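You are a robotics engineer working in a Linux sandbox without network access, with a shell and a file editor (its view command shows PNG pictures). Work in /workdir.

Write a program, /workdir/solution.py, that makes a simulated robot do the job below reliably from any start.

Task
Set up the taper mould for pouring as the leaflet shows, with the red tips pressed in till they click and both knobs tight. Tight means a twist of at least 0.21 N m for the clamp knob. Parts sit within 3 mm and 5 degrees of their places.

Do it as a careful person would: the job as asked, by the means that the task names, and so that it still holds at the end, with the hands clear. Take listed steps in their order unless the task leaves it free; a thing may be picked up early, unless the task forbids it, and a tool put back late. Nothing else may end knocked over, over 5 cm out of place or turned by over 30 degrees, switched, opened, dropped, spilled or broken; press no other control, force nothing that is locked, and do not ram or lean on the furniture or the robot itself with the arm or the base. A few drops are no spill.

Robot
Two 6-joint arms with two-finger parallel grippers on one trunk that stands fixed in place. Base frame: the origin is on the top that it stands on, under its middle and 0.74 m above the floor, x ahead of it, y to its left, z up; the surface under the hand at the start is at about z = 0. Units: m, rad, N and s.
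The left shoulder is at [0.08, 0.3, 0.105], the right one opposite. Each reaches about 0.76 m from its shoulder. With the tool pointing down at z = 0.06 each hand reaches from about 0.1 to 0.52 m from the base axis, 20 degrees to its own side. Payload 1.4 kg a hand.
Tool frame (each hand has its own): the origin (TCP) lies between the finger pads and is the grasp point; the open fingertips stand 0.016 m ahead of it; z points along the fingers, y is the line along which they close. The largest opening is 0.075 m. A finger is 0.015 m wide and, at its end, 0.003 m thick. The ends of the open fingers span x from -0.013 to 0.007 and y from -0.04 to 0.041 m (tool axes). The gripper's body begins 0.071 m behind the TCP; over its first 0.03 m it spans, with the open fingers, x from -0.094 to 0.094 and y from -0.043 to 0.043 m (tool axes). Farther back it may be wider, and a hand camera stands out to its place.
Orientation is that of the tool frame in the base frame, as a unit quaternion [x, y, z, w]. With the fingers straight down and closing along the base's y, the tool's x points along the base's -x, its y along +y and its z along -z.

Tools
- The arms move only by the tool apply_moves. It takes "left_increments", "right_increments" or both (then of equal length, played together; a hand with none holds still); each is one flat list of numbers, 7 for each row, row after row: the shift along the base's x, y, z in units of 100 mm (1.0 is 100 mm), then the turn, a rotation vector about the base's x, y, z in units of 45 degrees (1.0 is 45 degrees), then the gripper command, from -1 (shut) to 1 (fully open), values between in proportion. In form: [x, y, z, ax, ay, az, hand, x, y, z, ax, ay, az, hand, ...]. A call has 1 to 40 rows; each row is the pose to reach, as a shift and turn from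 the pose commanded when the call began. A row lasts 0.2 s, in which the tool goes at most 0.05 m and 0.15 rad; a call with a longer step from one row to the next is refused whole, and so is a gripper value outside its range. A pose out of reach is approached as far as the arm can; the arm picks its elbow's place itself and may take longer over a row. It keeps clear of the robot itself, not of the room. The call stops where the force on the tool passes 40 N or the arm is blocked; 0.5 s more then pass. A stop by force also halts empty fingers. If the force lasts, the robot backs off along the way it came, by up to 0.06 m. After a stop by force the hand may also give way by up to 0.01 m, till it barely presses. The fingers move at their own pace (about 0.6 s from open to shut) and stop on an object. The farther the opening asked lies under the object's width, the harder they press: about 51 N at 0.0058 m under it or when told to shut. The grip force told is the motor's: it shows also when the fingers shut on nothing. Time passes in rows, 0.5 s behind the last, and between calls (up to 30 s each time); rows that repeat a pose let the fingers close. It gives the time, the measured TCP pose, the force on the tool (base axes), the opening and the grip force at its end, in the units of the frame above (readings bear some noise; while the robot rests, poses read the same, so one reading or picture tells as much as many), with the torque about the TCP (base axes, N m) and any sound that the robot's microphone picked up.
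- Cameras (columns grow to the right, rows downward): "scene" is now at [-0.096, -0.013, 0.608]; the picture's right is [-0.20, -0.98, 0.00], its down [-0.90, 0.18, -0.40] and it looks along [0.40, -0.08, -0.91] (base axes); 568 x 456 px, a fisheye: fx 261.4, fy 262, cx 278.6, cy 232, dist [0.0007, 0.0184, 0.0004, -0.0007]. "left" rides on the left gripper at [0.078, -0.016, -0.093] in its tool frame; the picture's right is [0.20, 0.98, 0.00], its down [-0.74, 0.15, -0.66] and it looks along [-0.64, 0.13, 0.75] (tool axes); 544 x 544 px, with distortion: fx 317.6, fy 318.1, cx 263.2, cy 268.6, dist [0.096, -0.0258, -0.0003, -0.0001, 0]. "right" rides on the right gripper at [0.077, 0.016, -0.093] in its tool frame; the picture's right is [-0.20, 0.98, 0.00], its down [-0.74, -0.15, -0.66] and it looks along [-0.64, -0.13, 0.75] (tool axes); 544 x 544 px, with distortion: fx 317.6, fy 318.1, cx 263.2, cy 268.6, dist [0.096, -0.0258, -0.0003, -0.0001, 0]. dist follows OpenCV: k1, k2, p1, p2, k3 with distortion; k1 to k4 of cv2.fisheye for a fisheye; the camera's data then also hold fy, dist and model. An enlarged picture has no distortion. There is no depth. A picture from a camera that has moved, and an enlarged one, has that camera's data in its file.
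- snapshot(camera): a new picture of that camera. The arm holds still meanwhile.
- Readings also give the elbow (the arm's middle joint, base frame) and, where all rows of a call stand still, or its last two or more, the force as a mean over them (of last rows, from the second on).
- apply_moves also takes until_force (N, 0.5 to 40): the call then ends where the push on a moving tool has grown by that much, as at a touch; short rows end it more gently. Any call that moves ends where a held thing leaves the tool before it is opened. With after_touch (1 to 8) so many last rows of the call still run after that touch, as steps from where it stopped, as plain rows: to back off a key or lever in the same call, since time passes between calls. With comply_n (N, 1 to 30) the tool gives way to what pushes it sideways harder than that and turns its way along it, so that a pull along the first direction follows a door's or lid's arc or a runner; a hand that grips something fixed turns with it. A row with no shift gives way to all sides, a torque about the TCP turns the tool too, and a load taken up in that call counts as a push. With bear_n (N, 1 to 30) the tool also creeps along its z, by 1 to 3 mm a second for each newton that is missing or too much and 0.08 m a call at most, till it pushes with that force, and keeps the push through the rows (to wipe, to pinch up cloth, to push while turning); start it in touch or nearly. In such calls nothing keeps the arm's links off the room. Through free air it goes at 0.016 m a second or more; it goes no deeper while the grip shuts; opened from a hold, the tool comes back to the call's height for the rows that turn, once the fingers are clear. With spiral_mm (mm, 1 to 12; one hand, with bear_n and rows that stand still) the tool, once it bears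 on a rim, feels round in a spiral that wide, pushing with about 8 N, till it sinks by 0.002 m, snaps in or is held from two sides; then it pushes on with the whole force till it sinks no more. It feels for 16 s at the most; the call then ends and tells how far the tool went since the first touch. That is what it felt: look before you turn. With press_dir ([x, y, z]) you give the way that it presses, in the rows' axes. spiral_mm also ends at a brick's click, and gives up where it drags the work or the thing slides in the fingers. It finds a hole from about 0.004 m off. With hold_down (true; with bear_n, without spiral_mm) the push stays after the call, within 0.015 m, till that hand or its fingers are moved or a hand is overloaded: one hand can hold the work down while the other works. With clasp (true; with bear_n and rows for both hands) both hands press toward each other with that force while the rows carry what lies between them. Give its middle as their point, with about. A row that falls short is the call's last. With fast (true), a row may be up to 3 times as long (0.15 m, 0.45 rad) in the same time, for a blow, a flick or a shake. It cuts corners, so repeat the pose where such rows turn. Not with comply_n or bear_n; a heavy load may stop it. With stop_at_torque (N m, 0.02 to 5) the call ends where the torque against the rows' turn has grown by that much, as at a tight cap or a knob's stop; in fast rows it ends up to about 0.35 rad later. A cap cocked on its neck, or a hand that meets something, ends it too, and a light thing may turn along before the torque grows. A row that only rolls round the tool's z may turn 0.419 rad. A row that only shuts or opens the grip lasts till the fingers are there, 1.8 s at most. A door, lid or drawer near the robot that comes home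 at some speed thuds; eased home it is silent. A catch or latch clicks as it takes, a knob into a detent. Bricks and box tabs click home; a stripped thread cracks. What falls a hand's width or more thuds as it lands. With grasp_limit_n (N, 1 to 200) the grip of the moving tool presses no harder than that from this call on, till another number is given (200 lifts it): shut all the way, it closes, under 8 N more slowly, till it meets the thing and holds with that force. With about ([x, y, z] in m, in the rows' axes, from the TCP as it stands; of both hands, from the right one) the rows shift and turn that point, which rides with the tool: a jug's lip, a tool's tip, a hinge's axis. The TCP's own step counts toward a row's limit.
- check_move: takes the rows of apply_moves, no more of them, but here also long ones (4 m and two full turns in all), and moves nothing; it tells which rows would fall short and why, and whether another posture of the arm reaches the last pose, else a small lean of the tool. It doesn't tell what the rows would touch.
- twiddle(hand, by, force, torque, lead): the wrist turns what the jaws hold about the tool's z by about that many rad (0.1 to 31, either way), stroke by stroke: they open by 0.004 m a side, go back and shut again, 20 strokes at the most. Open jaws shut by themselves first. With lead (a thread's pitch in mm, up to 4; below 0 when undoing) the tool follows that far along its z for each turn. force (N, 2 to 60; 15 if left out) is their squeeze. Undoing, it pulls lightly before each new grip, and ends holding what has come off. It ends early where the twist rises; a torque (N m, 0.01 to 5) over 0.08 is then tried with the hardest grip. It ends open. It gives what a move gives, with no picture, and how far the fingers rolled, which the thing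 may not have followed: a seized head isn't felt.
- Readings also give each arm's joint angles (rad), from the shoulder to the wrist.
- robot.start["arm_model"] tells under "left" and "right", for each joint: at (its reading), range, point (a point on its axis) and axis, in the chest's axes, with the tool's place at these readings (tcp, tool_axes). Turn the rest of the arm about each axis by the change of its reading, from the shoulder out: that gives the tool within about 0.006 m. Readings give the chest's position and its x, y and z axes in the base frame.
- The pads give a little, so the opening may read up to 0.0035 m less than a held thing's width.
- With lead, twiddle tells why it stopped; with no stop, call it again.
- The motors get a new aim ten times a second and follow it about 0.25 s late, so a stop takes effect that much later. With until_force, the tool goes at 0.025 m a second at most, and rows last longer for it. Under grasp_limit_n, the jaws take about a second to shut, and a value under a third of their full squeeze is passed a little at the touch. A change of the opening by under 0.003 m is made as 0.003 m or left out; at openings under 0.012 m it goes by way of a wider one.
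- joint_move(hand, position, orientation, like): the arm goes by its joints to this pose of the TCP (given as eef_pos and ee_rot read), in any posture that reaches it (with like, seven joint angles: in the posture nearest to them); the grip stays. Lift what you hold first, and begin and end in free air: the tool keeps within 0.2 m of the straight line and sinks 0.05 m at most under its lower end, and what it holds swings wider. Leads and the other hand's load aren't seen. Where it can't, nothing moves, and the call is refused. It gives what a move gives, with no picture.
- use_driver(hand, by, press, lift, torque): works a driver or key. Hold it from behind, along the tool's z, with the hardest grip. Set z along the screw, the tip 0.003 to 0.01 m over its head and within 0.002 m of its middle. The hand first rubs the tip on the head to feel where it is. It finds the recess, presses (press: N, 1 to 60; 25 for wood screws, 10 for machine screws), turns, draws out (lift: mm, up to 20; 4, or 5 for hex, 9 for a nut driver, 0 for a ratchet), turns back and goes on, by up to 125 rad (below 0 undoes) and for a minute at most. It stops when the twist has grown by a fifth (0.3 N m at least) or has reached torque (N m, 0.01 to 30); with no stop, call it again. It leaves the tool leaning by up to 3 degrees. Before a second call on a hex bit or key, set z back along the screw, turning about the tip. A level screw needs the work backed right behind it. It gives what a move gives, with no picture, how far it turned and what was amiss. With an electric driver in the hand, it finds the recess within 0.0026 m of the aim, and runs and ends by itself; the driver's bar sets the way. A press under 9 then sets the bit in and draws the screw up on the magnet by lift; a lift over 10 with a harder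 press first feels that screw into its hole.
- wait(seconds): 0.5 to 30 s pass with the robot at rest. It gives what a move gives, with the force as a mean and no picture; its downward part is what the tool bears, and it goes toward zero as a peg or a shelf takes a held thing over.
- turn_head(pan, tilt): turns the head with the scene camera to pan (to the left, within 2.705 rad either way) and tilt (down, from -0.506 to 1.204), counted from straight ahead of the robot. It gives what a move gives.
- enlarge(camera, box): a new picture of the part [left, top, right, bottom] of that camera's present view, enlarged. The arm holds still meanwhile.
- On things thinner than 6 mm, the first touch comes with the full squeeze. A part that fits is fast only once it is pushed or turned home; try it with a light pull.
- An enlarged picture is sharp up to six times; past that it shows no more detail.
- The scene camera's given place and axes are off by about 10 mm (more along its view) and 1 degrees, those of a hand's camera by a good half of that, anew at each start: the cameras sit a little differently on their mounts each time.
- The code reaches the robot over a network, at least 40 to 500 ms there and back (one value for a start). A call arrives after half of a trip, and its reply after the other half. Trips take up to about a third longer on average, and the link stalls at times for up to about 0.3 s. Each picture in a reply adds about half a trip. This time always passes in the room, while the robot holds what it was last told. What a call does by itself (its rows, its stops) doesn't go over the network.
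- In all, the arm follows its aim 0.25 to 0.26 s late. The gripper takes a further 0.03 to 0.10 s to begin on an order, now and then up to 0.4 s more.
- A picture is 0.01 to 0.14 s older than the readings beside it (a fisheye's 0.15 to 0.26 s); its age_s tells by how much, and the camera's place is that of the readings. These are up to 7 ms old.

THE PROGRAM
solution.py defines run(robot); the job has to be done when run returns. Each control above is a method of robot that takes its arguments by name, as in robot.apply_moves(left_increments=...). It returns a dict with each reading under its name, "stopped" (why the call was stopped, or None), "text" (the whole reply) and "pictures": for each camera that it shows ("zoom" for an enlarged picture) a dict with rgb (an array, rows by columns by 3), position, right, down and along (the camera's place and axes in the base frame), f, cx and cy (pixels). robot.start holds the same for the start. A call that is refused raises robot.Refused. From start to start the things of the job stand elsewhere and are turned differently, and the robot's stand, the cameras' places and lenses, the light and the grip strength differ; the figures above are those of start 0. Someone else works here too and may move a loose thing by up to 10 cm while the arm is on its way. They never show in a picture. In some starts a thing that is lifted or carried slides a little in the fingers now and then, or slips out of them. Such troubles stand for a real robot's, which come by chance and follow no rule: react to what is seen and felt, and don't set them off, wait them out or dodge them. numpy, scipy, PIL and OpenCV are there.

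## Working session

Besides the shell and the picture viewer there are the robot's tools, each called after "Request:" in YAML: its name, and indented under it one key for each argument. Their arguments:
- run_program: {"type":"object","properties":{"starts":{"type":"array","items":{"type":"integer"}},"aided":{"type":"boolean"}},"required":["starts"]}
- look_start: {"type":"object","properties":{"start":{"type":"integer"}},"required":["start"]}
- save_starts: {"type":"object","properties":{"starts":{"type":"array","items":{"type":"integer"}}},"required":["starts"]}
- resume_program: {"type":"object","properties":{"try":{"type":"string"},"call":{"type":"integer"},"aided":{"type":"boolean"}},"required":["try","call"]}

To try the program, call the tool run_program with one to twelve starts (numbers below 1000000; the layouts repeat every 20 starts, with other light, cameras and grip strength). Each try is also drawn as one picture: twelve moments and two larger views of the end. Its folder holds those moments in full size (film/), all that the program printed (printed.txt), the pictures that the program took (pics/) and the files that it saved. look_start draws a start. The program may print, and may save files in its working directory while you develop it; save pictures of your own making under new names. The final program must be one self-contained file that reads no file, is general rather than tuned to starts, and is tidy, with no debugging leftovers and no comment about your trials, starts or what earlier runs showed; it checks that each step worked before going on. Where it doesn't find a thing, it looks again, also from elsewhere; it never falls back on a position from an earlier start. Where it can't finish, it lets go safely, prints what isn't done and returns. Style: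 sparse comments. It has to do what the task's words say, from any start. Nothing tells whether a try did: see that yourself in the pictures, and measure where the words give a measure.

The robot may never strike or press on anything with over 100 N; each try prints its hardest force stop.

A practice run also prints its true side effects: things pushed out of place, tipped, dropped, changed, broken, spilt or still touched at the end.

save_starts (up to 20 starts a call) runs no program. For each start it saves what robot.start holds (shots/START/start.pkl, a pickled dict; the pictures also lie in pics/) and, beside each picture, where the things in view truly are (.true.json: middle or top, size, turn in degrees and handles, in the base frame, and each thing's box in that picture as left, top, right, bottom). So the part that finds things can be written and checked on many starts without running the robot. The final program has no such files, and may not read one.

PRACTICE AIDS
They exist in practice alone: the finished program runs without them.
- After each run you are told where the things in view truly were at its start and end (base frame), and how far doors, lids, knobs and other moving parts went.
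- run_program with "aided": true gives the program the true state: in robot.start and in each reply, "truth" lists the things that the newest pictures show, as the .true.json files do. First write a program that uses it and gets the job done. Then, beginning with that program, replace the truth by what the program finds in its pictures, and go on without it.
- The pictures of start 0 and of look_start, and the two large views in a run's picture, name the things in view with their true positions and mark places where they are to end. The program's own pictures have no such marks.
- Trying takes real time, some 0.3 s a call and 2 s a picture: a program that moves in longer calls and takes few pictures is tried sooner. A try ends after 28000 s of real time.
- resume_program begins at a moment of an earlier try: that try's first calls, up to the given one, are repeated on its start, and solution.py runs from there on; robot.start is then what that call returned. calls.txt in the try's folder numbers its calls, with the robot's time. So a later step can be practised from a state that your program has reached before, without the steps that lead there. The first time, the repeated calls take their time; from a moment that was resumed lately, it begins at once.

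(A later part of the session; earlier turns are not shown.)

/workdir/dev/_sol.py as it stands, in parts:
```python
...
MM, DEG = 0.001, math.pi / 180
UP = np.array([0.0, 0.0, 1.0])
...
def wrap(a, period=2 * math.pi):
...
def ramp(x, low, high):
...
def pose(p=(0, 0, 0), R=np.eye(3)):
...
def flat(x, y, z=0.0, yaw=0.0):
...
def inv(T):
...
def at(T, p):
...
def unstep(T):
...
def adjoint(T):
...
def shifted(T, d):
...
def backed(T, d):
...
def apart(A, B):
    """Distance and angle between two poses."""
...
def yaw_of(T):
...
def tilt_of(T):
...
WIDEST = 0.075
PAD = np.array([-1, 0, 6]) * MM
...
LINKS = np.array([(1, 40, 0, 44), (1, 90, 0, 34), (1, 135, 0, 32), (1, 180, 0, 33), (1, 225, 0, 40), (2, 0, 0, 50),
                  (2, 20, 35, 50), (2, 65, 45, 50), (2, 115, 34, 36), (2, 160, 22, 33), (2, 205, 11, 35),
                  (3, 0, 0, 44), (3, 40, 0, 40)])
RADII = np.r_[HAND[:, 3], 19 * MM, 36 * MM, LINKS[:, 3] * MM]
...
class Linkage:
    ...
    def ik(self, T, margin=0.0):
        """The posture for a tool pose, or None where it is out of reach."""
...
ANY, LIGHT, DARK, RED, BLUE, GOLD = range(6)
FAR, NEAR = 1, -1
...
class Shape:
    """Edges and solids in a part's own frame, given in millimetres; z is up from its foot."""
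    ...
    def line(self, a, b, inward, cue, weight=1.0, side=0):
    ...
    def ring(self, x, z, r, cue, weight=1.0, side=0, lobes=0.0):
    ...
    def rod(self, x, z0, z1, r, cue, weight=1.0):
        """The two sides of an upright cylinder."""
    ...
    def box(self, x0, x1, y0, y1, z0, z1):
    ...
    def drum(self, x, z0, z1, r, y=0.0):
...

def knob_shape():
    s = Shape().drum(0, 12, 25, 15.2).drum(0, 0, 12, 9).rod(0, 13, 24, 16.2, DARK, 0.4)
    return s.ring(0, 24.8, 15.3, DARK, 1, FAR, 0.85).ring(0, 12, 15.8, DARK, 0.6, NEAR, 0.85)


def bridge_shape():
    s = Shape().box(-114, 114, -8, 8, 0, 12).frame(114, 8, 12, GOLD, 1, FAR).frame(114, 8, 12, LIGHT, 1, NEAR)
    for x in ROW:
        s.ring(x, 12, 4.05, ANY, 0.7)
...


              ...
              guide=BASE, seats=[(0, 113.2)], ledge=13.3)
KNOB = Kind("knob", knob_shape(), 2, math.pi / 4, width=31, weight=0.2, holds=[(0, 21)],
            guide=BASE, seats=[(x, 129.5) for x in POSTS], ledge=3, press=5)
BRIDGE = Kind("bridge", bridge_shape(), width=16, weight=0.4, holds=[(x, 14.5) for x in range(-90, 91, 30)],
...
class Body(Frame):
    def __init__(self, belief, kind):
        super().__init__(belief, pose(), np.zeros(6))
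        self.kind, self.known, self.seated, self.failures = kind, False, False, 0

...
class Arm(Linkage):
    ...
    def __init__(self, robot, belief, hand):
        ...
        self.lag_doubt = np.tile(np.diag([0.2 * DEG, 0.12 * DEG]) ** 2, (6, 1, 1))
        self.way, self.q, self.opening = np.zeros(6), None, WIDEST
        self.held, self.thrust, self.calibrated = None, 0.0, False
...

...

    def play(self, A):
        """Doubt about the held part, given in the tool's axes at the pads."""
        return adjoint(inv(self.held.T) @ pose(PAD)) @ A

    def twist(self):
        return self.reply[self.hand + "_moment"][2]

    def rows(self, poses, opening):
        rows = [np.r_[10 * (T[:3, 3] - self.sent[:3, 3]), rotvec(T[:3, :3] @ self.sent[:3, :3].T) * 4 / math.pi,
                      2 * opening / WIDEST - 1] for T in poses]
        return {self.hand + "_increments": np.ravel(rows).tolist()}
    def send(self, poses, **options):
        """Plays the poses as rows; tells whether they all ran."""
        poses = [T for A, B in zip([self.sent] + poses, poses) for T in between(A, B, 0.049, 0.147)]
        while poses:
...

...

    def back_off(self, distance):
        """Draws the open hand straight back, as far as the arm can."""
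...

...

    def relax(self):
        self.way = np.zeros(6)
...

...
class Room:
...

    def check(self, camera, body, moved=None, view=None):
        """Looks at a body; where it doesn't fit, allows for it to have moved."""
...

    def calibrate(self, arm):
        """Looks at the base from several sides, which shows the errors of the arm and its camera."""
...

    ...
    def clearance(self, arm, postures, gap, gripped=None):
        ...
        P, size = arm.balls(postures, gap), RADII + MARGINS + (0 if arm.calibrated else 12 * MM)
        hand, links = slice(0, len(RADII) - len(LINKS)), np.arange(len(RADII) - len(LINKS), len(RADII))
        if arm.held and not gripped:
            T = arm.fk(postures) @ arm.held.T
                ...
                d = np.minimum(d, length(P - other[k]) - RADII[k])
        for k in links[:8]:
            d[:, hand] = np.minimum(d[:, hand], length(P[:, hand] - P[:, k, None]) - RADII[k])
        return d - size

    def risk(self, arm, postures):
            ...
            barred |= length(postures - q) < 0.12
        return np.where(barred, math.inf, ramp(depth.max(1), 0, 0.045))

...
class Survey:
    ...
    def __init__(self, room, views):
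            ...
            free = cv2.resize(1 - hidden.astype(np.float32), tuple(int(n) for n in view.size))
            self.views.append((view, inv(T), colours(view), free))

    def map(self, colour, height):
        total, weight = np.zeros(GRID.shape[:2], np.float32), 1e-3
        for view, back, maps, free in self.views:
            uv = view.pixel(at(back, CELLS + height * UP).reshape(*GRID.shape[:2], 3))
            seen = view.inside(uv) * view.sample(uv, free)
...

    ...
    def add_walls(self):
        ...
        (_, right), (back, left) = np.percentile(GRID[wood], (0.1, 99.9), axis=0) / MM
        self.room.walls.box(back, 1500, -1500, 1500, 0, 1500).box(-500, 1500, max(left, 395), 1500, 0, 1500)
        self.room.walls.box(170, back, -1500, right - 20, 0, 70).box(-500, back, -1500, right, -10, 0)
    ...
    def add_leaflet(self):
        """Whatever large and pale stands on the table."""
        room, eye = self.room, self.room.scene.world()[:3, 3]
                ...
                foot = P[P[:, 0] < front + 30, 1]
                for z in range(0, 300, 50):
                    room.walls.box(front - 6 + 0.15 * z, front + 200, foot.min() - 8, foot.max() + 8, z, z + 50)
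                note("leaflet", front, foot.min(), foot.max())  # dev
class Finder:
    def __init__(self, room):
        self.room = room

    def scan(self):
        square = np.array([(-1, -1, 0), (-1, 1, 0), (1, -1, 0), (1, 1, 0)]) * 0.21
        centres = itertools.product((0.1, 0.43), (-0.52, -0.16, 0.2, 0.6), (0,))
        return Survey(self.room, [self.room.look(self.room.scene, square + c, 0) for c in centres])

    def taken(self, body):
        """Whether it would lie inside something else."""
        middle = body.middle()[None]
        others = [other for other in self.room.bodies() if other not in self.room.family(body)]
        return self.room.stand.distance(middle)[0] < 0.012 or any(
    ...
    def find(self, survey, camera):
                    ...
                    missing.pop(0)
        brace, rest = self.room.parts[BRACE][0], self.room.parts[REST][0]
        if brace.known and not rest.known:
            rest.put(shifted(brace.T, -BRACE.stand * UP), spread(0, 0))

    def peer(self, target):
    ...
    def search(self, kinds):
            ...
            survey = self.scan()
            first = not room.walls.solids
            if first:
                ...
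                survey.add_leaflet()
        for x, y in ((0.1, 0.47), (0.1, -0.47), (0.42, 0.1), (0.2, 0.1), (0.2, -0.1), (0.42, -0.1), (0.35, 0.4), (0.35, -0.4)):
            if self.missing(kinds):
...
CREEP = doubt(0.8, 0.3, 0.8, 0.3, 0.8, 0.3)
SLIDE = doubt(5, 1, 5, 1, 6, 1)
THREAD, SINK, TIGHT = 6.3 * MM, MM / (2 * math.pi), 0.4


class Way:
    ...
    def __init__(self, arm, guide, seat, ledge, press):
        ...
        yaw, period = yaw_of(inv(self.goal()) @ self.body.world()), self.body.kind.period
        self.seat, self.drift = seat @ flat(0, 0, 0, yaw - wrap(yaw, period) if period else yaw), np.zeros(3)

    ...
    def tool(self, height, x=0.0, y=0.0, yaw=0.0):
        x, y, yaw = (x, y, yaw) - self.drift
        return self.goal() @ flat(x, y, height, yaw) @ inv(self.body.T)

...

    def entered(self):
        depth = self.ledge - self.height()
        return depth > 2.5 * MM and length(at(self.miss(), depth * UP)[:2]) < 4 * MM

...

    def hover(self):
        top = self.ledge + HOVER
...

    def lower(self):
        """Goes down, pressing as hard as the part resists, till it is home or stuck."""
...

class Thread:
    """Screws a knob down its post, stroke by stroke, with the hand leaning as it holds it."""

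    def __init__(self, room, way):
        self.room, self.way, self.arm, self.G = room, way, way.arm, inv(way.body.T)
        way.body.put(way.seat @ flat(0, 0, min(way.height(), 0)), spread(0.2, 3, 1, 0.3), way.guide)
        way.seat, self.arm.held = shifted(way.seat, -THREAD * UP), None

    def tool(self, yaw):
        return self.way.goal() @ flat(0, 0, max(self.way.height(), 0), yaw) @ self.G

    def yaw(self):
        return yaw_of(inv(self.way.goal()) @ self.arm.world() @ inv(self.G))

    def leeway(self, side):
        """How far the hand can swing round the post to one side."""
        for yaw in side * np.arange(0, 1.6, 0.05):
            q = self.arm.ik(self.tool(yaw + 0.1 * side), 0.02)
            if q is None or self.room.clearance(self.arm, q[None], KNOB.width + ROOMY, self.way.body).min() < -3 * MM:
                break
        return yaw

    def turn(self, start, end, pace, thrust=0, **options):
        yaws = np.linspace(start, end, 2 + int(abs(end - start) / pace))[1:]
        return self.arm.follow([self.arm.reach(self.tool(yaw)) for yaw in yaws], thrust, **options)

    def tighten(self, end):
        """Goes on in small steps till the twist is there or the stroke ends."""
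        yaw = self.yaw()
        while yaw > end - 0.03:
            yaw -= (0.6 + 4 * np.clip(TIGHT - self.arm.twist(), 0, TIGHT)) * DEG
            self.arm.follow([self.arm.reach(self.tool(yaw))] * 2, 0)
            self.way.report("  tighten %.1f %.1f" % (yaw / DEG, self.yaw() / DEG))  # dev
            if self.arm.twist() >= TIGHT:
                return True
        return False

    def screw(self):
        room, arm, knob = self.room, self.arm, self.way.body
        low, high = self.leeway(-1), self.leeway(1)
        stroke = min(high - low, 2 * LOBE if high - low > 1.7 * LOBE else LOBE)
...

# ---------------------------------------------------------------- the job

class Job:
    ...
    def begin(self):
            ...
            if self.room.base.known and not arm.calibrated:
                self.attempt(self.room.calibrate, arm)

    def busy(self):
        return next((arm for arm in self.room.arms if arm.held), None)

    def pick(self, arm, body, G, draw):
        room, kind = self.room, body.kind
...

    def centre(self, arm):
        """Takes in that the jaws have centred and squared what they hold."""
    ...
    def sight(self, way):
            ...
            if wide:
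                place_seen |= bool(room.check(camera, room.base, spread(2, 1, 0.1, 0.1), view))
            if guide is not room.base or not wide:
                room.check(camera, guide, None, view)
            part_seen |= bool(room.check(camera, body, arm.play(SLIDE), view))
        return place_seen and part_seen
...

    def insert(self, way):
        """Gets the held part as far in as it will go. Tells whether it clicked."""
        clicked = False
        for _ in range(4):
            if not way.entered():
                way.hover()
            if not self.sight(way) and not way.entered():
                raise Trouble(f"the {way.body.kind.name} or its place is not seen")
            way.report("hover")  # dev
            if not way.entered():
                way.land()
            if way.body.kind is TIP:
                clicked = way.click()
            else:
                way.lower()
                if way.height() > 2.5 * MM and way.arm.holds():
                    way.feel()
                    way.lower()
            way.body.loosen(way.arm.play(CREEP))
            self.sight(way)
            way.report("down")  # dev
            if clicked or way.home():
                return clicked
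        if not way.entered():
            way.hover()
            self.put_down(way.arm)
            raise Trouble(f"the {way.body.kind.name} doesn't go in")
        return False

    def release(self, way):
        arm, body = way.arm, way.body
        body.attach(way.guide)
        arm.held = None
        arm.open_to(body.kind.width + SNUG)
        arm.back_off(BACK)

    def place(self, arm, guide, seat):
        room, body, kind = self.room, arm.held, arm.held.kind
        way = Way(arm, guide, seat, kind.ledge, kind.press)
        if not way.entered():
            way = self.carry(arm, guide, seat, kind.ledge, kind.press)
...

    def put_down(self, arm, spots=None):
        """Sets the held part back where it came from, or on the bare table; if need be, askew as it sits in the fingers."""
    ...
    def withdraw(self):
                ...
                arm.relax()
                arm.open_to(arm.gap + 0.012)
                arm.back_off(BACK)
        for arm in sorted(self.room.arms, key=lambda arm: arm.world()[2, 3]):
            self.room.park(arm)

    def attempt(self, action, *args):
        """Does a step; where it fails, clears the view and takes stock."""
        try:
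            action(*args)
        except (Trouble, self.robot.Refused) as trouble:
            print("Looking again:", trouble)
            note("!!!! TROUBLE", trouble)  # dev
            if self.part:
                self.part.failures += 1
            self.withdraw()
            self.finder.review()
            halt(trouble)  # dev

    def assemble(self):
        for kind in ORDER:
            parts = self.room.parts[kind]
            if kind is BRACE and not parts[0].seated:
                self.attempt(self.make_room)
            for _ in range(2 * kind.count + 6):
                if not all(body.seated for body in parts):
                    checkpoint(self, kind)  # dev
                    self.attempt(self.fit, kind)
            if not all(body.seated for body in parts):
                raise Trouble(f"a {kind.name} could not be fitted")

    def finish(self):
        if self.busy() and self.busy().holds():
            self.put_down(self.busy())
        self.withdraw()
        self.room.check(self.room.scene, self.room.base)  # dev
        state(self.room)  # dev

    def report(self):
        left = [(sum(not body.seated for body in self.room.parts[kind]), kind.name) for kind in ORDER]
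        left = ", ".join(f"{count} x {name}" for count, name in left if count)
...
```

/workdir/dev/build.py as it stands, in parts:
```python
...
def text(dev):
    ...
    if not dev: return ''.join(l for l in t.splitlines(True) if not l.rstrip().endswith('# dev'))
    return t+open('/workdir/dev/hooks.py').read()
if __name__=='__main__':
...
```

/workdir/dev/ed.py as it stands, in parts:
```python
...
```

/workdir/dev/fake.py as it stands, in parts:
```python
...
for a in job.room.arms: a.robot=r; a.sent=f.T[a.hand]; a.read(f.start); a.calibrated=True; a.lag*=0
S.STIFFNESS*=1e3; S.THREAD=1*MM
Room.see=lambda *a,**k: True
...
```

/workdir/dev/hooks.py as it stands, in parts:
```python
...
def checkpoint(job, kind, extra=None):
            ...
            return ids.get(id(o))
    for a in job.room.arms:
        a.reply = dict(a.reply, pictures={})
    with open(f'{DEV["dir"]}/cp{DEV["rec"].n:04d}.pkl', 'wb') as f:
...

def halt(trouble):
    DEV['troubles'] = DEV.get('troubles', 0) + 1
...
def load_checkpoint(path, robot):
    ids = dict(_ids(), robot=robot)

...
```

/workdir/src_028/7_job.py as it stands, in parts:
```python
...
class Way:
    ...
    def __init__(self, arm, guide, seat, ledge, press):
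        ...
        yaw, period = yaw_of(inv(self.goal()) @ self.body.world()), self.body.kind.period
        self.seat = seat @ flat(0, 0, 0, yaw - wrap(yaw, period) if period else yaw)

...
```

```bash
cd /workdir && cp -r src src_032 && cat > /tmp/e1.py <<'EOF'
import sys; sys.path.insert(0,'/workdir/dev')
from ed import *
# knob model
cut('2','def knob_shape():','def bridge_shape','''def knob_shape():
    s = Shape().drum(0, 12, 23, 15.3).drum(0, 23, 24.5, 13.5).drum(0, 0, 12, 9.9)
    s.rod(0, 12, 23, 16.06, DARK, 0.4).rod(0, 0, 12, 9.94, DARK).ring(0, 0, 9.94, DARK, 0.7, NEAR)
    s.ring(0, 25, 14.3, DARK, 1, FAR, 0.69).ring(0, 25, 14.3, ANY, 0.5, NEAR, 0.69)
    return s.ring(0, 12, 15.8, DARK, 0.6, NEAR, 0.61)


''')
sub('2','''holds=[(0, 21)],
            guide=BASE, seats=[(x, 129.5) for x in POSTS], ledge=3, press=5)''','''holds=[(0, 19)],
            guide=BASE, seats=[(x, 130.6) for x in POSTS], ledge=1.9, squeeze=30, press=5)''')
sub('3','self.kind, self.known, self.seated, self.failures = kind, False, False, 0','self.kind, self.known, self.seated, self.sure, self.failures = kind, False, False, False, 0')
# arm
sub('4','self.way, self.q, self.opening = np.zeros(6), None, WIDEST','self.way, self.q, self.opening, self.told = np.zeros(6), None, WIDEST, WIDEST')
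sub('4','''        """Plays the poses as rows; tells whether they all ran."""
''','''        """Plays the poses as rows, once the fingers have their new opening; tells whether they all ran."""
        poses, self.told = [self.sent] * (self.opening != self.told) + poses, self.opening
''')
cut('4','    def play(self, A):','    def twist','''    def play(self, A):
        """Doubt about the held part, given in the tool's axes at the pads."""
        return adjoint(inv(self.held.T) @ pose(PAD)) @ A

    def slips(self):
        """How the held part may have slid: most likely straight down, else in any way between the pads."""
        sag = doubt(1.2, 1.2, 7, 1, 1 + 3 * self.held.kind.long, 1)
        return adjoint(pose(at(inv(self.held.T), PAD))) @ sag, self.play(doubt(5, 1, 5, 1, 6, 1))

''')
cut('4','    def back_off(self, distance):','    def relax','''    def let_go(self, opening, distance):
        """Opens the hand and draws it straight back, as far as the arm can."""
        postures = (self.ik(T, 0.01) for T in between(self.world(), backed(self.world(), distance), 0.006))
        self.opening = min(opening, WIDEST)
        self.follow([self.posture(), *itertools.takewhile(lambda q: q is not None, postures)])

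    def grip(self, force):
        self.opening = self.told = 0.0
        return self.send([self.sent] * 2, grasp_limit_n=force)

''')
# room
cut('5','    def check(self, camera, body','    def calibrate','''    def check(self, camera, body, *moves, view=None):
        """Looks at a body; where it doesn't fit, allows for it to have moved in each of these ways in turn."""
        view = view or self.look(camera, [kin.corners() for kin in self.family(body)])
        seen = self.see(view, body)
        for moved in moves:
            seen = self.see(view, body, 0.55, moved) if seen is False else seen
        return seen

''')
sub('5','''        hand, links = slice(0, len(RADII) - len(LINKS)), np.arange(len(RADII) - len(LINKS), len(RADII))
''','''        links = np.arange(len(RADII) - len(LINKS), len(RADII))
''')
sub('5','''        for k in links[:8]:
''','''        hand = np.delete(np.arange(len(size)), links)
        for k in links[:8]:
''')
sub('5','ramp(depth.max(1), 0, 0.045))','ramp(depth.max(1), -0.025, 0.045) ** 1.5)')
# survey
sub('6','self.views.append((view, inv(T), colours(view), free))','self.views.append((view, colours(view), free))')
sub('6','''        for view, back, maps, free in self.views:
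            uv = view.pixel(at(back, CELLS + height * UP).reshape(*GRID.shape[:2], 3))''','''        for view, maps, free in self.views:
            uv = view.pixel(at(inv(view.camera.world()), CELLS + height * UP).reshape(*GRID.shape[:2], 3))''')
sub('6','''        self.room.walls.box(back, 1500, -1500, 1500, 0, 1500).box(''','''        self.room.walls = Shape().box(back, 1500, -1500, 1500, 0, 1500).box(''')
sub('6','''                for z in range(0, 300, 50):
                    room.walls.box(front - 6 + 0.15 * z, front + 200, foot.min() - 8, foot.max() + 8, z, z + 50)''','''                for z in range(0, 280, 40):
                    room.walls.box(front - 8 + 0.45 * z, front + 220, foot.min() - 10, foot.max() + 10, z, z + 40)''')
sub('6','"""Whatever large and pale stands on the table."""','"""Whatever large and pale stands on the table, leaning back."""')
sub('6','''    def __init__(self, room):
        self.room = room

    def scan''','''    def __init__(self, room):
        self.room, self.first = room, None

    def map_fixtures(self):
        """Lays out walls, leaflet and the brace's rest by what is now known of the head's camera."""
        self.first.add_walls()
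        self.first.add_leaflet()
        brace, rest = self.room.parts[BRACE][0], self.room.parts[REST][0]
        if brace.known:
            rest.put(shifted(brace.T, -BRACE.stand * UP), spread(0, 0))

    def scan''')
sub('6','''        brace, rest = self.room.parts[BRACE][0], self.room.parts[REST][0]
        if brace.known and not rest.known:
            rest.put(shifted(brace.T, -BRACE.stand * UP), spread(0, 0))
''','')
cut('6','            first = not room.walls.solids','        for x, y in ((0.1','''            if not self.first:
                survey.add_walls()
            self.find(survey, room.scene)
            if not self.first:
                self.first = survey
                self.map_fixtures()
''')
# job
sub('7','''SLIDE = doubt(5, 1, 5, 1, 6, 1)
THREAD, SINK, TIGHT = 6.3 * MM, MM / (2 * math.pi), 0.4
''','''# A knob's drop for a radian, the height at which it is just clear of the trough, and the twist to read (N m).
SINK, LOOSE, TIGHT = 1.25 * MM / (2 * math.pi), 123.9 * MM, 0.45
''')
sub('7','''        self.seat, self.drift = seat @ flat(0, 0, 0, yaw - wrap(yaw, period) if period else yaw), np.zeros(3)''','''        self.seat = seat @ flat(0, 0, 0, yaw - wrap(yaw, period) if period else yaw)''')
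sub('7','''        x, y, yaw = (x, y, yaw) - self.drift
''','')
sub('7','''    def entered(self):
        depth = self.ledge - self.height()
        return depth > 2.5 * MM and''','''    def entered(self, least=2.5 * MM):
        depth = self.ledge - self.height()
        return depth > least and''')
cut('7','    def hover(self):','    def lower','''    def hover(self, gap=HOVER):
        top = self.ledge + gap
        lifted = shifted(self.arm.world(), max(top - self.height(), 0) * UP)
        self.arm.line(lifted, self.tool(top + 0.45 * gap), self.tool(top), pace=0.003, thrust=0)

    def land(self):
        """Comes down lightly on the mouth of the hole."""
        self.arm.line(self.tool(self.ledge - (2 if self.body.kind is TIP else 4) * MM), pace=0.002, thrust=0)
        self.report("  land")  # dev

''')
cut('7','class Thread:','# ---------------------------------------------------------------- the job','''class Thread:
    """Screws a knob down its post, stroke by stroke, with the hand leaning as it holds it."""

    def __init__(self, room, arm, knob, seat, G):
        self.room, self.arm, self.knob, self.seat = room, arm, knob, seat
        self.G = shifted(G, KNOB.holds[0] - at(G, PAD))
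        low, high = self.leeway(-1), self.leeway(1)
        stroke = min(high - low, LOBE * np.clip((high - low + 0.15) // LOBE, 1, 3))
        self.end = np.clip(-stroke / 2, low, high - stroke)
        self.start = self.end + stroke
        note("strokes", low / DEG, high / DEG, stroke / DEG)  # dev

    def tool(self, yaw):
        return self.room.base.world() @ self.seat @ flat(0, 0, 0, yaw) @ self.G

    def yaw(self):
        return yaw_of(inv(self.room.base.world() @ self.seat) @ self.arm.world() @ inv(self.G))

    def leeway(self, side):
        """How far the hand can swing round the post to one side."""
        for yaw in side * np.arange(0, 1.6, 0.05):
            q = self.arm.ik(self.tool(yaw + 0.1 * side), 0.02)
            if q is None or self.room.clearance(self.arm, q[None], KNOB.width + ROOMY, self.knob).min() < -3 * MM:
                break
            if side * yaw > 0.6 * LOBE and self.room.risk(self.arm, q[None])[0] > 0.3:
                break
        return yaw

    def turn(self, start, end, pace, **options):
        yaws = np.linspace(start, end, 2 + int(abs(end - start) / pace))[1:]
        return self.arm.follow([self.arm.reach(self.tool(yaw)) for yaw in yaws], 0, **options)

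    def engage(self, way):
        """Turns the held knob back and then on, pressing lightly. Tells whether it then resists a pull."""
        arm, yaws = self.arm, np.r_[np.arange(0, self.start, 0.13), np.arange(self.start, self.end, -0.13), self.end]
        arm.follow([arm.reach(way.tool(0, yaw=yaw)) for yaw in yaws], 2.5)
        way.report("engage")  # dev
        before = way.height()
        arm.line(way.tool(before + 6 * MM, yaw=self.end), pace=0.002, thrust=0)
        way.report("pull")  # dev
        rise = way.height() - before
        arm.line(way.tool(before, yaw=self.end), pace=0.003, thrust=0)
        return rise < 3.5 * MM

    def sink(self):
        """Takes in how far the stroke has brought the knob down."""
        self.seat = shifted(self.seat, SINK * (self.yaw() - self.start) * UP)
        self.knob.put(self.seat @ flat(0, 0, 0, self.yaw()), spread(0.2, 5, 0.1, 0.3), self.room.base)

    def watch(self):
        """Checks that the knob has sunk as reckoned."""
        room, knob = self.room, self.knob
        view = room.look(self.arm.camera, [room.base.corners(), knob.corners()])
        room.check(self.arm.camera, room.base, spread(2, 1, 0.1, 0.1), view=view)
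        room.see(room.look(self.arm.camera, knob.corners()), knob, 0.6, spread(0.3, 10, 3, 0.5))
        note("  knob at", knob.T[:3, 3] / MM, "reckoned", self.seat[2, 3] / MM)  # dev
        if abs(knob.T[2, 3] - self.seat[2, 3]) > 2.5 * MM:
            self.seat[2, 3] = min(knob.T[2, 3], KNOB.seats[0][2])

    def tighten(self):
        """Grips hard and goes on in small steps. Tells whether the twist is there."""
        arm, yaw, easy = self.arm, self.yaw(), 0
        arm.grip(60)
        while yaw > self.end and easy < 4 and arm.twist() < TIGHT:
            yaw -= (0.6 + 7 * np.clip(TIGHT - arm.twist(), 0, 0.35)) * DEG
            arm.follow([arm.reach(self.tool(yaw))] * 2, 0)
            note("  tighten %.1f %.1f" % (yaw / DEG, self.yaw() / DEG), arm.twist(), arm.gap / MM, sounds(arm.reply))  # dev
            easy += arm.twist() < 0.15
        tight = arm.twist() >= TIGHT
        arm.relax()
        return tight

    def screw(self):
        """Goes on till the knob is tight, but stays near the other's height, so that the trough isn't tipped."""
        arm, knob, top = self.arm, self.knob, self.seat[2, 3]
        other = next(body for body in self.room.parts[KNOB] if body is not knob)
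        floor = min(LOOSE, other.T[2, 3] - 1.2 * MM if other.seated else 1)
        for count in range(int(60 / max(self.start - self.end, 0.5))):
            arm.opening, left = KNOB.width + 0.012, (self.seat[2, 3] - floor) / SINK
            if knob.sure or left < 0.2:
                break
            self.turn(self.yaw(), self.start, 0.14)
            if count % 5 == 1:
                self.watch()
            arm.opening, pace = 0.0, 0.14 if self.seat[2, 3] > LOOSE + 0.2 * MM else 0.055
            free = self.turn(self.start, max(self.end, self.start - left), pace, stop_at_torque=0.2, grasp_limit_n=30)
            note("stroke", count, "z %.2f yaw %.0f" % (self.seat[2, 3] / MM, self.yaw() / DEG), arm.reply[arm.hand + "_ft_force"], arm.twist(), arm.gap / MM, sounds(arm.reply), *true_of(knob))  # dev
            if arm.gap < KNOB.width - 5 * MM:
                knob.known = knob.seated = False
                raise Trouble("the knob has come off its post")
            knob.sure = not free and self.tighten()
            self.sink()
        other.sure &= top - self.seat[2, 3] < 25 * DEG * SINK
        note("SCREWED", knob.sure, self.seat[2, 3] / MM, "turned", (top - self.seat[2, 3]) / SINK / DEG)  # dev
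        arm.opening = KNOB.width + 0.012
        self.turn(self.yaw(), 0, 0.14)
        arm.let_go(arm.opening, BACK)


''')
sub('7','''                self.attempt(self.room.calibrate, arm)
''','''                self.attempt(self.room.calibrate, arm)
        self.finder.map_fixtures()
''')
cut('7','    def pick(self, arm, body, G, draw):','    def centre','''    def approach(self, arm, body, G):
        """Brings the open hand round a part."""
        room, kind = self.room, body.kind
        room.park(room.other(arm))
        if not arm.calibrated:
            room.calibrate(arm)
        arm.opening = min(kind.width + ROOMY, WIDEST)
        room.travel(arm, arm.reach(backed(body.world() @ G, BACK)))
        view, holder = room.look(arm.camera, [kin.corners() for kin in room.family(body.parent or body)]), body.parent
        if holder and room.check(arm.camera, holder, NUDGED, view=view) is False and not room.check(room.scene, holder):
            raise Trouble(f"the {holder.kind.name} is not where it was")
        if not room.check(arm.camera, body, spread(4, 2 + 12 * (kind is KNOB), 2, 1), view=view) and not body.seated:
            body.known = False
            raise Trouble(f"the {kind.name} is not where it was")
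        state(room, [body])  # dev
        for back, pace in ((0.7 * BACK, 0.006), (0.012, 0.004)):
            tool = body.world() @ G
            if not arm.line(backed(tool, back), tool, pace=pace):
                room.barred[arm].append(arm.reach(tool))
                raise Trouble(f"the hand is stopped short of the {kind.name}")
            room.check(arm.camera, body)
            note("at grip", unstep(inv(body.world() @ G) @ arm.world())[:3] / MM)  # dev
            if apart(body.world() @ G, arm.world())[0] < 1.5 * MM:
                break

    def pick(self, arm, body, G, draw):
        kind = body.kind
        self.approach(arm, body, G)
        arm.grip(kind.squeeze)
        note("shut", arm.gap / MM, arm.reply[arm.hand + "_grip_force"])  # dev
        if not kind.width - 7 * MM < arm.gap < kind.width + 4 * MM:
            raise Trouble(f"the {kind.name} is not gripped")
        self.origin = body.parent, body.T, inv(G)
        body.attach(arm)
        arm.held = body
        self.centre(arm)
        arm.line(shifted(arm.world(), draw * UP), pace=0.005, thrust=0)
        self.room.check(arm.camera, body, *arm.slips())
        note("in hand", unstep(inv(G) @ inv(body.T))[:3] / MM, unstep(inv(G) @ inv(body.T))[3:] / DEG, "gap %.1f" % (arm.gap / MM), *true_of(body))  # dev

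''')
sub('7','room.check(camera, room.base, spread(2, 1, 0.1, 0.1), view))','room.check(camera, room.base, spread(2, 1, 0.1, 0.1), view=view))')
sub('7','room.check(camera, guide, None, view)','room.check(camera, guide, view=view)')
sub('7','room.check(camera, body, arm.play(SLIDE), view))','room.check(camera, body, *arm.slips(), view=view))')
cut('7','    def insert(self, way):','    def put_down','''    def insert(self, way):
        """Gets the held part as far in as it will go. Tells whether it clicked."""
        kind, clicked = way.body.kind, False
        for again in range(4):
            if not way.entered():
                way.hover(2 * MM if again and kind is TUBE else HOVER)  # a wedged tube would lift the brace
            if not self.sight(way) and not way.entered():
                raise Trouble(f"the {kind.name} or its place is not seen")
            way.report("hover")  # dev
            if not way.entered():
                way.land()
            if kind is TIP:
                clicked = way.click()
            else:
                way.lower()
                if way.height() > 2.5 * MM and way.arm.holds():
                    way.feel()
                    way.lower()
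            way.body.loosen(way.arm.play(CREEP))
            self.sight(way)
            way.report("down")  # dev
            if clicked or way.home():
                return clicked
        if not way.entered(1.2 * MM if kind is TUBE else 2.5 * MM):
            way.hover()
            self.put_down(way.arm)
            raise Trouble(f"the {kind.name} doesn't go in")
        return False

    def release(self, way):
        way.body.attach(way.guide)
        way.arm.held = None
        way.arm.let_go(way.body.kind.width + SNUG, BACK)

    def place(self, arm, guide, seat):
        room, body, kind = self.room, arm.held, arm.held.kind
        way = Way(arm, guide, seat, kind.ledge, kind.press)
        if not way.entered():
            way = self.carry(arm, guide, seat, kind.ledge, kind.press)
        if way is None:
            self.put_down(arm)
            raise Trouble(f"the {kind.name} can't be put in as it is held")
        if kind is KNOB:
            return self.screw_on(way)
        clicked = self.insert(way)
        self.release(way)
        body.loosen(spread(1, 1, 2))
        seen = any(room.check(camera, body, spread(2, 2, 6)) for camera in (arm.camera, room.scene))
        way.report("released")  # dev
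        if not (clicked or way.home(2.5 * MM)):
            raise Trouble(f"the {kind.name} is not right down")
        note("SEATED", kind.name, "" if seen else "UNSEEN")  # dev
        self.seat(body, way.seat, guide)

    def seat(self, body, seat, guide):
        body.put(seat, spread(body.kind.play, 0.1, 0.3, 0.1), guide)
        body.seated = True

    def screw_on(self, way):
        thread = Thread(self.room, way.arm, way.body, way.seat, inv(way.body.T))
        for _ in range(3):
            self.insert(way)
            if thread.engage(way):
                break
        way.arm.held, way.body.seated = None, True
        thread.sink()
        thread.screw()

    def clamp(self):
        """Tightens the higher of the knobs that may still give."""
        room = self.room
        self.part = knob = max((body for body in room.parts[KNOB] if not body.sure), key=lambda body: body.T[2, 3])
        place = knob.T[:3, 3].copy()
        cost, arm, G = plan(room, knob, knob.world(), 0, 0)
        note("==== CLAMP", arm.hand, "cost %.1f lean %.0f" % (cost, 180 - tilt_of(G) / DEG), place / MM)  # dev
        if cost == math.inf:
            raise Trouble("the knob is out of reach")
        self.approach(arm, knob, G)
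        Thread(room, arm, knob, flat(*place, yaw_of(knob.T)), G).screw()

    def inspect(self, kind):
        """Looks over the parts from above; one that has come up again is to be pressed home anew."""
        room = self.room
        self.withdraw()
        room.check(room.scene, room.base, NUDGED)
        for body in room.parts[kind]:
            seat = body.T
            seen = room.see(room.look(room.scene, body.corners()), body, 0.55, spread(0.4, 0.5, 5))
            body.sure = body.seated = not seen or body.T[2, 3] < seat[2, 3] + 3 * MM
            note("INSPECT", kind.name, seen, unstep(inv(seat) @ body.T)[:3] / MM, body.sure, *true_of(body))  # dev
            if body.sure:
                self.seat(body, seat, body.parent)

''')
sub('7','''                arm.open_to(arm.gap + 0.012)
                arm.back_off(BACK)
''','''                arm.let_go(arm.gap + 0.012, BACK)
''')
cut('7','    def attempt(self, action','    def finish','''    def attempt(self, action, *args):
        """Does a step; where it fails, clears the view and takes stock."""
        for retry in range(4):
            try:
                if retry:
                    self.withdraw()
                    self.finder.review()
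                else:
                    action(*args)
                break
            except (Trouble, self.robot.Refused) as trouble:
                print("Looking again:", trouble)
                note("!!!! TROUBLE", trouble)  # dev
                if self.part:
                    self.part.failures += 1
        halt() if retry else 0  # dev

    def assemble(self):
        for kind in ORDER:
            parts = self.room.parts[kind]
            if kind is BRACE and not parts[0].seated:
                self.attempt(self.make_room)
            for _ in range(2 * kind.count + 9):
                if not all(body.seated for body in parts):
                    checkpoint(self, kind)  # dev
                    self.attempt(self.fit, kind)
                elif not all(body.sure for body in parts):
                    self.attempt(self.clamp) if kind is KNOB else self.attempt(self.inspect, kind)
            if not all(body.seated for body in parts):
                raise Trouble(f"a {kind.name} could not be fitted")

''')
sub('7','(sum(not body.seated for body in self.room.parts[kind]), kind.name)','(sum(not body.sure for body in self.room.parts[kind]), kind.name)')
sub('dev/hooks.py','def halt(trouble):','def halt():')
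sub('dev/hooks.py','''    for a in job.room.arms:
        a.reply''','''    ids[id(job.finder.first)] = 'first'
    for a in job.room.arms:
        a.reply''')
sub('dev/hooks.py','robot=robot)','robot=robot, first=True)')
EOF
python3 /tmp/e1.py && python3 dev/build.py dev && grep -n "open_to\|back_off\|SLIDE\|THREAD" src/*.py
```

```text
2125 lines
```

```bash
cd /workdir && cat > /tmp/e2.py <<'EOF'
import sys; sys.path.insert(0,'/workdir/dev')
from ed import *
sub('7','''        self.seat = shifted(self.seat, SINK * (self.yaw() - self.start) * UP)
        self.knob.put(self.seat @ flat(0, 0, 0, self.yaw()), spread(0.2, 5, 0.1, 0.3), self.room.base)
''','''        angle = self.yaw() - self.start
        self.seat = shifted(self.seat, SINK * angle * UP)
        self.knob.put(flat(*self.seat[:3, 3], yaw_of(self.knob.T) + angle), spread(0.2, 6, 0.1, 0.3), self.room.base)
''')
sub('7','''        way.arm.held, way.body.seated = None, True
''','''        self.seat(way.body, way.seat @ flat(0, 0, 0, thread.start), way.guide)
        way.arm.held = None
''')
sub('7','floor = min(LOOSE, other.T[2, 3] - 1.2 * MM if other.seated else 1)','floor = min(other.T[2, 3], top) - 1.2 * MM if other.seated else LOOSE')
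EOF
python3 /tmp/e2.py && cd dev && for s in 20 28 30 31 32 34 38 39; do python3 replay.py 032_start$s 2>&1 | tail -1; grep "scene knob\|leaflet" ../rp/notes.txt | head -6 | cut -c1-120;  done
```

```text
replay ended at call 30: joint_move
[24 10s]   see#12 scene knob n=104 shown=1.00 share=0.78 chi=1 [ 2.8 -3.6  0.1] [ 0.   0.  -3.6]
[25 10s]   see#13 scene knob n=105 shown=1.00 share=0.86 chi=2 [ 1.6 -2.1 -0.1] [  0.    0.  -18.5]
[25 10s] leaflet 501.00000000000057 -431.9999999999996 7.771561172376096e-13
replay ended at call 41: joint_move
[25 10s]   see#13 scene knob n=99 shown=1.00 share=0.79 chi=0 [-1.  -0.8  0. ] [ 0.   0.  -0.5]
[26 10s]   see#14 scene knob n=105 shown=1.00 share=0.80 chi=2 [ 1.6 -2.8 -0.1] [  0.    0.  -17.6]
[26 10s] leaflet 555.0000000000006 -149.99999999999935 279.00000000000114
replay ended at call 27: joint_move
[24 10s]   see#12 scene knob n=99 shown=1.00 share=0.79 chi=0 [ 1.   0.8 -0. ] [-0.   0.  -2.6]
[25 10s]   see#13 scene knob n=91 shown=1.00 share=0.73 chi=3 [-1.4 -0.6 -0. ] [-0.  -0.   8.7]
[25 10s] leaflet 444.0000000000005 69.00000000000084 504.0000000000012
replay ended at call 26: enlarge
replay ended at call 71: joint_move
[24 10s]   see#12 scene knob n=104 shown=1.00 share=0.80 chi=2 [ 2.4 -1.8  0. ] [ 0.  -0.  17.8]
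[25 10s]   see#13 scene knob n=91 shown=1.00 share=0.81 chi=2 [-0.7 -0.   0. ] [-0.  -0.   4.1]
[25 10s] leaflet 558.0000000000006 -287.9999999999995 141.0000000000008
replay ended at call 46: joint_move
[25 11s]   see#13 scene knob n=99 shown=1.00 share=0.73 chi=2 [ 0.9 -0.1  0.1] [ 0.   0.  15.2]
[26 11s]   see#14 scene knob n=61 shown=0.61 share=0.40 chi=3 [ 0.7 -4.  -0. ] [-0.  -0.  18.4]
[27 11s]   see#15 scene knob n=58 shown=0.57 share=0.35 chi=1 [-2.1  1.  -0. ] [-0.  -0.   4.9]
[28 11s]   see#16 scene knob n=106 shown=1.00 share=0.44 chi=1 [12.1  4.9  0. ] [-0.   0.   0.3]
[29 11s]   see#17 scene knob n=106 shown=1.00 share=0.37 chi=9 [ 32.6 -18.   -0. ] [ 0.   0.  -8.9]
[29 11s] leaflet 567.0000000000006 -185.99999999999937 243.0000000000011
replay ended at call 26: enlarge
replay ended at call 50: apply_moves
[27 10s]   see#14 scene knob n=99 shown=1.00 share=0.71 chi=1 [ 1.2 -0.1  0.1] [-0.   0.  -0.5]
[28 10s]   see#15 scene knob n=91 shown=1.00 share=0.74 chi=6 [-0.3  1.3  0. ] [ 0.  -0.  25.5]
[28 10s] leaflet 549.0000000000006 -29.99999999999925 399.00000000000125
```

```bash
cd /workdir/dev && python3 replay.py 032_start31 2>&1 | tail -1; cat ../rp/notes.txt | cut -c1-120; head -16 ../runs/032_start31/notes.txt | cut -c1-120;  sed -n 13,22p ../runs/032_start34/notes.txt | cut -c1-120; grep -n knob ../runs/032_start34/notes.txt | head -20 | cut -c1-150
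```

```text
replay ended at call 26: enlarge
[12 10s] walls 693.0000000000007 549.0000000000011 -680.9999999999998
[13 10s]   see#1 scene base n=412 shown=1.00 share=0.97 chi=1 [ 0.1 -0.8  4.5] [-0.3 -0.  -1. ]
[14 10s]   see#2 scene pin block n=284 shown=1.00 share=0.96 chi=17 [ 2.2  1.3 -0.6] [ 0.8 -0.2  1.2]
[15 10s]   see#3 scene tube rack n=364 shown=1.00 share=0.94 chi=3 [ 1.  -0.9  0.6] [-0.1 -0.1  0.7]
[16 10s]   see#4 scene trough n=262 shown=0.80 share=0.94 chi=5 [ 3.4  7.3 -0.2] [-0.2  0.   1.5]
[17 10s]   see#5 scene brace n=293 shown=1.00 share=0.85 chi=2 [-1.7 -3.   0.1] [-0.  -0.1  1.3]
[18 10s]   see#6 scene bridge n=138 shown=1.00 share=0.89 chi=1 [0.2 0.9 0. ] [ 0.  -0.  -0.2]
[21 10s]   see#7 scene tip n=58 shown=1.00 share=1.00 chi=3 [-0.5 -1.5  0. ] [ 0. -0.  0.]
[22 10s]   see#8 scene tip n=59 shown=1.00 share=1.00 chi=2 [ 1.9  1.8 -0.1] [ 0. -0. -0.]
[23 10s]   see#9 scene tip n=52 shown=0.90 share=0.91 chi=2 [-0.5 -0.2 -0. ] [ 0. -0.  0.]
[12 10s] walls 693.0000000000007 549.0000000000011 -680.9999999999998
[13 10s]   see#1 scene base n=412 shown=1.00 share=0.97 chi=1 [ 0.1 -0.8  4.5] [-0.3 -0.  -1. ]
[14 10s]   see#2 scene pin block n=284 shown=1.00 share=0.96 chi=17 [ 4.8 -0.2 -0.7] [ 0.8 -0.2  1.2]
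[15 10s]   see#3 scene tube rack n=364 shown=1.00 share=0.94 chi=3 [ 0.2 -7.1  0.6] [-0.1 -0.1  0.7]
[16 10s]   see#4 scene trough n=262 shown=0.80 share=0.94 chi=5 [ 3.2 -0.2 -0.2] [-0.2  0.   1.6]
[17 10s]   see#5 scene brace n=293 shown=1.00 share=0.85 chi=3 [-1.4 -6.7  0.1] [-0.  -0.1 -1.6]
[18 10s]   see#6 scene bridge n=138 shown=1.00 share=0.89 chi=1 [ 0.5 -2.3  0. ] [ 0.  -0.   0.1]
[19 10s]   see#7 scene tip n=58 shown=1.00 share=0.81 chi=3 [ 1.8 -1.5  0.2] [0. 0. 0.]
[20 10s]   see#8 scene tip n=58 shown=1.00 share=0.98 chi=3 [ 4.1 -1.6 -0. ] [ 0. -0. -0.]
[21 10s]   see#9 scene tip n=58 shown=1.00 share=1.00 chi=6 [1.2 0.4 0. ] [ 0. -0. -0.]
[22 10s]   see#10 scene tip n=59 shown=1.00 share=1.00 chi=2 [ 2.2 -1.3 -0.1] [ 0. -0. -0.]
[23 10s]   see#11 scene tip n=44 shown=0.76 share=0.97 chi=1 [ 1.9 -3.6 -0. ] [ 0. -0. -0.]
[24 10s]   see#12 scene knob n=64 shown=1.00 share=0.84 chi=4 [ 0.6  1.3 -0.1] [  0.    0.  -10.2]
[25 10s]   see#13 scene knob n=64 shown=1.00 share=1.00 chi=6 [-0.4 -0.3 -0.1] [  0.   -0.  -13.5]
[25 10s] leaflet 507.00000000000057 -281.9999999999995 147.00000000000102
[25 10s]     base [284.7 -45.4  69.1] yaw -91.1 tilt 0.1 sd [3.7 3.7 0.1] true [288. -30.  68.] -90.0 0
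[24 11s]   see#12 scene tip n=59 shown=1.00 share=1.00 chi=3 [ 1.3  5.4 -0.2] [ 0. -0.  0.]
[25 11s]   see#13 scene knob n=64 shown=1.00 share=0.75 chi=2 [-2.1 -1.8  0.1] [-0.   0.  15.7]
[26 11s]   see#14 scene knob n=38 shown=0.59 share=0.44 chi=4 [-1.2  3.5  0. ] [ 0.   0.  23.9]
[27 11s]   see#15 scene knob n=30 shown=0.47 share=0.47 chi=0 [-3.1 -4.1  0. ] [-0.  -0.  -0.8]
[28 11s]   see#16 scene knob n=64 shown=1.00 share=0.50 chi=3 [10.3  4.7  0. ] [-0.   0.  -7.9]
[29 11s]   see#17 scene knob n=64 shown=1.00 share=0.42 chi=8 [40.1 -2.7  0. ] [ 0.  -0.  -6.9]
[29 11s] leaflet 570.0000000000006 -188.99999999999937 240.000000000001
[29 11s] travel left tries 0 cost 6 rows 6 hit 0.0
[30 40s] travel right tries 0 cost 6 rows 6 hit 0.0
[40 42s]   see#18 scene knob n=64 shown=1.00 share=1.00 chi=2 [ 2.4 -0.  -0.1] [-0.  -0.  14.9]
14:[25 11s]   see#13 scene knob n=64 shown=1.00 share=0.75 chi=2 [-2.1 -1.8  0.1] [-0.   0.  15.7]
15:[26 11s]   see#14 scene knob n=38 shown=0.59 share=0.44 chi=4 [-1.2  3.5  0. ] [ 0.   0.  23.9]
16:[27 11s]   see#15 scene knob n=30 shown=0.47 share=0.47 chi=0 [-3.1 -4.1  0. ] [-0.  -0.  -0.8]
17:[28 11s]   see#16 scene knob n=64 shown=1.00 share=0.50 chi=3 [10.3  4.7  0. ] [-0.   0.  -7.9]
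18:[29 11s]   see#17 scene knob n=64 shown=1.00 share=0.42 chi=8 [40.1 -2.7  0. ] [ 0.  -0.  -6.9]
22:[40 42s]   see#18 scene knob n=64 shown=1.00 share=1.00 chi=2 [ 2.4 -0.  -0.1] [-0.  -0.  14.9]
39:[40 42s]     knob [ 222.7 -172.7   12.5] yaw 15.7 tilt 0.0 sd [4.3 3.8 0.1]
40:[40 42s]     knob [131.2  39.   12.5] yaw 14.8 tilt 0.0 sd [3.7 3.8 0.1]
531:[452 807s] ==== PLAN knob left cost 1.2 lean 30 -0.148
533:[454 811s]   see#239 left knob n=63 shown=1.00 share=0.53 chi=0 [ 0.3  0.1 -0.1] [ 0.  -0.   0.1]
534:[454 811s]     knob [121.7  41.6  12.5] yaw 15.2 tilt 0.0 sd [0.4 0.3 0.1]
535:[456 814s]   see#240 left knob n=64 shown=1.00 share=0.57 chi=1 [ 0.2 -0.2  0.2] [-0.1 -0.   0.1]
537:[458 817s]   see#241 left knob n=64 shown=1.00 share=0.61 chi=1 [ 0.1  0.1 -0. ] [ 0.  -0.   0.1]
540:[461 822s]   see#242 left knob n=53 shown=0.83 share=0.70 chi=0 [ 0.3 -0.6 -0.1] [-0.1 -0.   0. ]
544:[464 828s]   see#244 left knob n=54 shown=0.84 share=0.78 chi=2 [ 0.3 -0.1 -0.1] [0.2 0.1 0.1]
545:[465 828s]   see#245 left knob n=54 shown=0.84 share=0.75 chi=0 [ 0.  -0.1 -0. ] [-0. -0. -0.]
555:[476 853s]   see#248 left knob n=55 shown=0.86 share=0.82 chi=2 [ 0.1  0.1 -0.3] [0.7 0.2 0. ]
556:[477 853s]   see#249 left knob n=55 shown=0.86 share=0.77 chi=1 [ 0.1 -0.1  0.1] [ 0.2  0.1 -0. ]
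562:[484 864s]   see#252 left knob n=64 shown=1.00 share=0.68 chi=2 [ 0.  -0.1  1.1] [ 0.1 -0.1 -0.4]
568:[505 917s]   see#254 left knob n=64 shown=1.00 share=0.68 chi=0 [-0.   0.1 -0.1] [ 0.  -0.   0.6]
```

```bash
cd /workdir/dev && sed -i 's/; S.THREAD=1\*MM//' fake.py && python3 fake.py 14 2>&1 | tail -5; grep -v "travel\|see#" ../rp/notes.txt | grep -A75 "PLAN knob" | cut -c1-150 | head -120
```

```text
    t=time.time(); job.assemble(); job.finish(); job.report(); print(r.n,'calls',f.t,'s','cpu',time.time()-t)
                   ~~~~~~~~~~~~^^
  File "/workdir/dev/_sol.py", line 1952, in assemble
    raise Trouble(f"a {kind.name} could not be fitted")
_sol.Trouble: a knob could not be fitted
[326 338s] ==== PLAN knob left cost 1.7 lean 30 0.148
[328 342s]     knob [131.   45.8  12.2] yaw 15.2 tilt 0.0 sd [1. 1. 1.]
[330 344s] at grip [ 0.02  0.01 -0.  ]
[331 345s] shut 31.0 0
[333 346s] in hand [ 0.02  0.   -0.  ] [0. 0. 0.] gap 31.0
[334 349s] strokes -83.07888029396938 80.21409131831525 135.0
[338 350s] hover [-0.   0.  10.9] [0. 0. 0.] F [0, 0, 0] Mz 0.5 gap 31.0 
[339 352s]   land [-0.   0.  -2.1] [0. 0. 0.] F [0, 0, 0] Mz 0.5 gap 31.0 
[340 353s]   lower 0 [-0.   0.  -5.1] [0. 0. 0.] F [0, 0, 0] Mz 0.5 gap 31.0 
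[341 354s]   lower 0 [-0.   0.  -8.1] [0. 0. 0.] F [0, 0, 0] Mz 0.5 gap 31.0 
[345 354s] down [ 0.2  0.  -8.1] [-0.  0.  0.] F [0, 0, 0] Mz 0.5 gap 31.0 
[346 361s] engage [-0.  0. -0.] [  0.    0.  -67.5] F [0, 0, 0] Mz 0.5 gap 31.0 
[347 362s] pull [-0.  0.  6.] [  0.    0.  -67.5] F [0, 0, 0] Mz 0.5 gap 31.0 
[352 367s] hover [-0.   0.  10.9] [ 0.  0. -0.] F [0, 0, 0] Mz 0.5 gap 31.0 
[353 369s]   land [-0.   0.  -2.1] [ 0.  0. -0.] F [0, 0, 0] Mz 0.5 gap 31.0 
[354 370s]   lower 0 [-0.   0.  -5.1] [ 0.  0. -0.] F [0, 0, 0] Mz 0.5 gap 31.0 
[355 371s]   lower 0 [-0.   0.  -8.1] [ 0.  0. -0.] F [0, 0, 0] Mz 0.5 gap 31.0 
[359 371s] down [-0.5 -0.2 -8.1] [-0.  -0.  -0.1] F [0, 0, 0] Mz 0.5 gap 31.0 
[360 378s] engage [-0.  0. -0.] [  0.    0.  -67.5] F [0, 0, 0] Mz 0.5 gap 31.0 
[361 379s] pull [-0.  0.  6.] [  0.    0.  -67.5] F [0, 0, 0] Mz 0.5 gap 31.0 
[366 384s] hover [-0.   0.  10.9] [ 0.  0. -0.] F [0, 0, 0] Mz 0.5 gap 31.0 
[367 386s]   land [-0.   0.  -2.1] [ 0.  0. -0.] F [0, 0, 0] Mz 0.5 gap 31.0 
[368 387s]   lower 0 [-0.   0.  -5.1] [ 0.  0. -0.] F [0, 0, 0] Mz 0.5 gap 31.0 
[369 388s]   lower 0 [-0.   0.  -8.1] [ 0.  0. -0.] F [0, 0, 0] Mz 0.5 gap 31.0 
[373 389s] down [-0.5 -0.2 -8.1] [-0.  -0.  -0.1] F [0, 0, 0] Mz 0.5 gap 31.0 
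[374 395s] engage [-0.  0. -0.] [  0.    0.  -67.5] F [0, 0, 0] Mz 0.5 gap 31.0 
[375 396s] pull [-0.  0.  6.] [  0.    0.  -67.5] F [0, 0, 0] Mz 0.5 gap 31.0 
[378 406s] stroke 0 z 130.13 yaw -67 [0, 0, 0] 0.0 16.0 
[378 406s] !!!! TROUBLE the knob has come off its post
[395 412s] !!!! TROUBLE the table is not seen
[409 412s] !!!! TROUBLE the table is not seen
[423 412s] !!!! TROUBLE the table is not seen
[437 412s] !!!! TROUBLE the table is not seen
[451 412s] !!!! TROUBLE the table is not seen
[465 412s] !!!! TROUBLE the table is not seen
[479 412s] !!!! TROUBLE the table is not seen
[493 412s] !!!! TROUBLE the table is not seen
[507 412s] !!!! TROUBLE the table is not seen
[521 412s] !!!! TROUBLE the table is not seen
[535 412s] !!!! TROUBLE the table is not seen
[549 412s] !!!! TROUBLE the table is not seen
```

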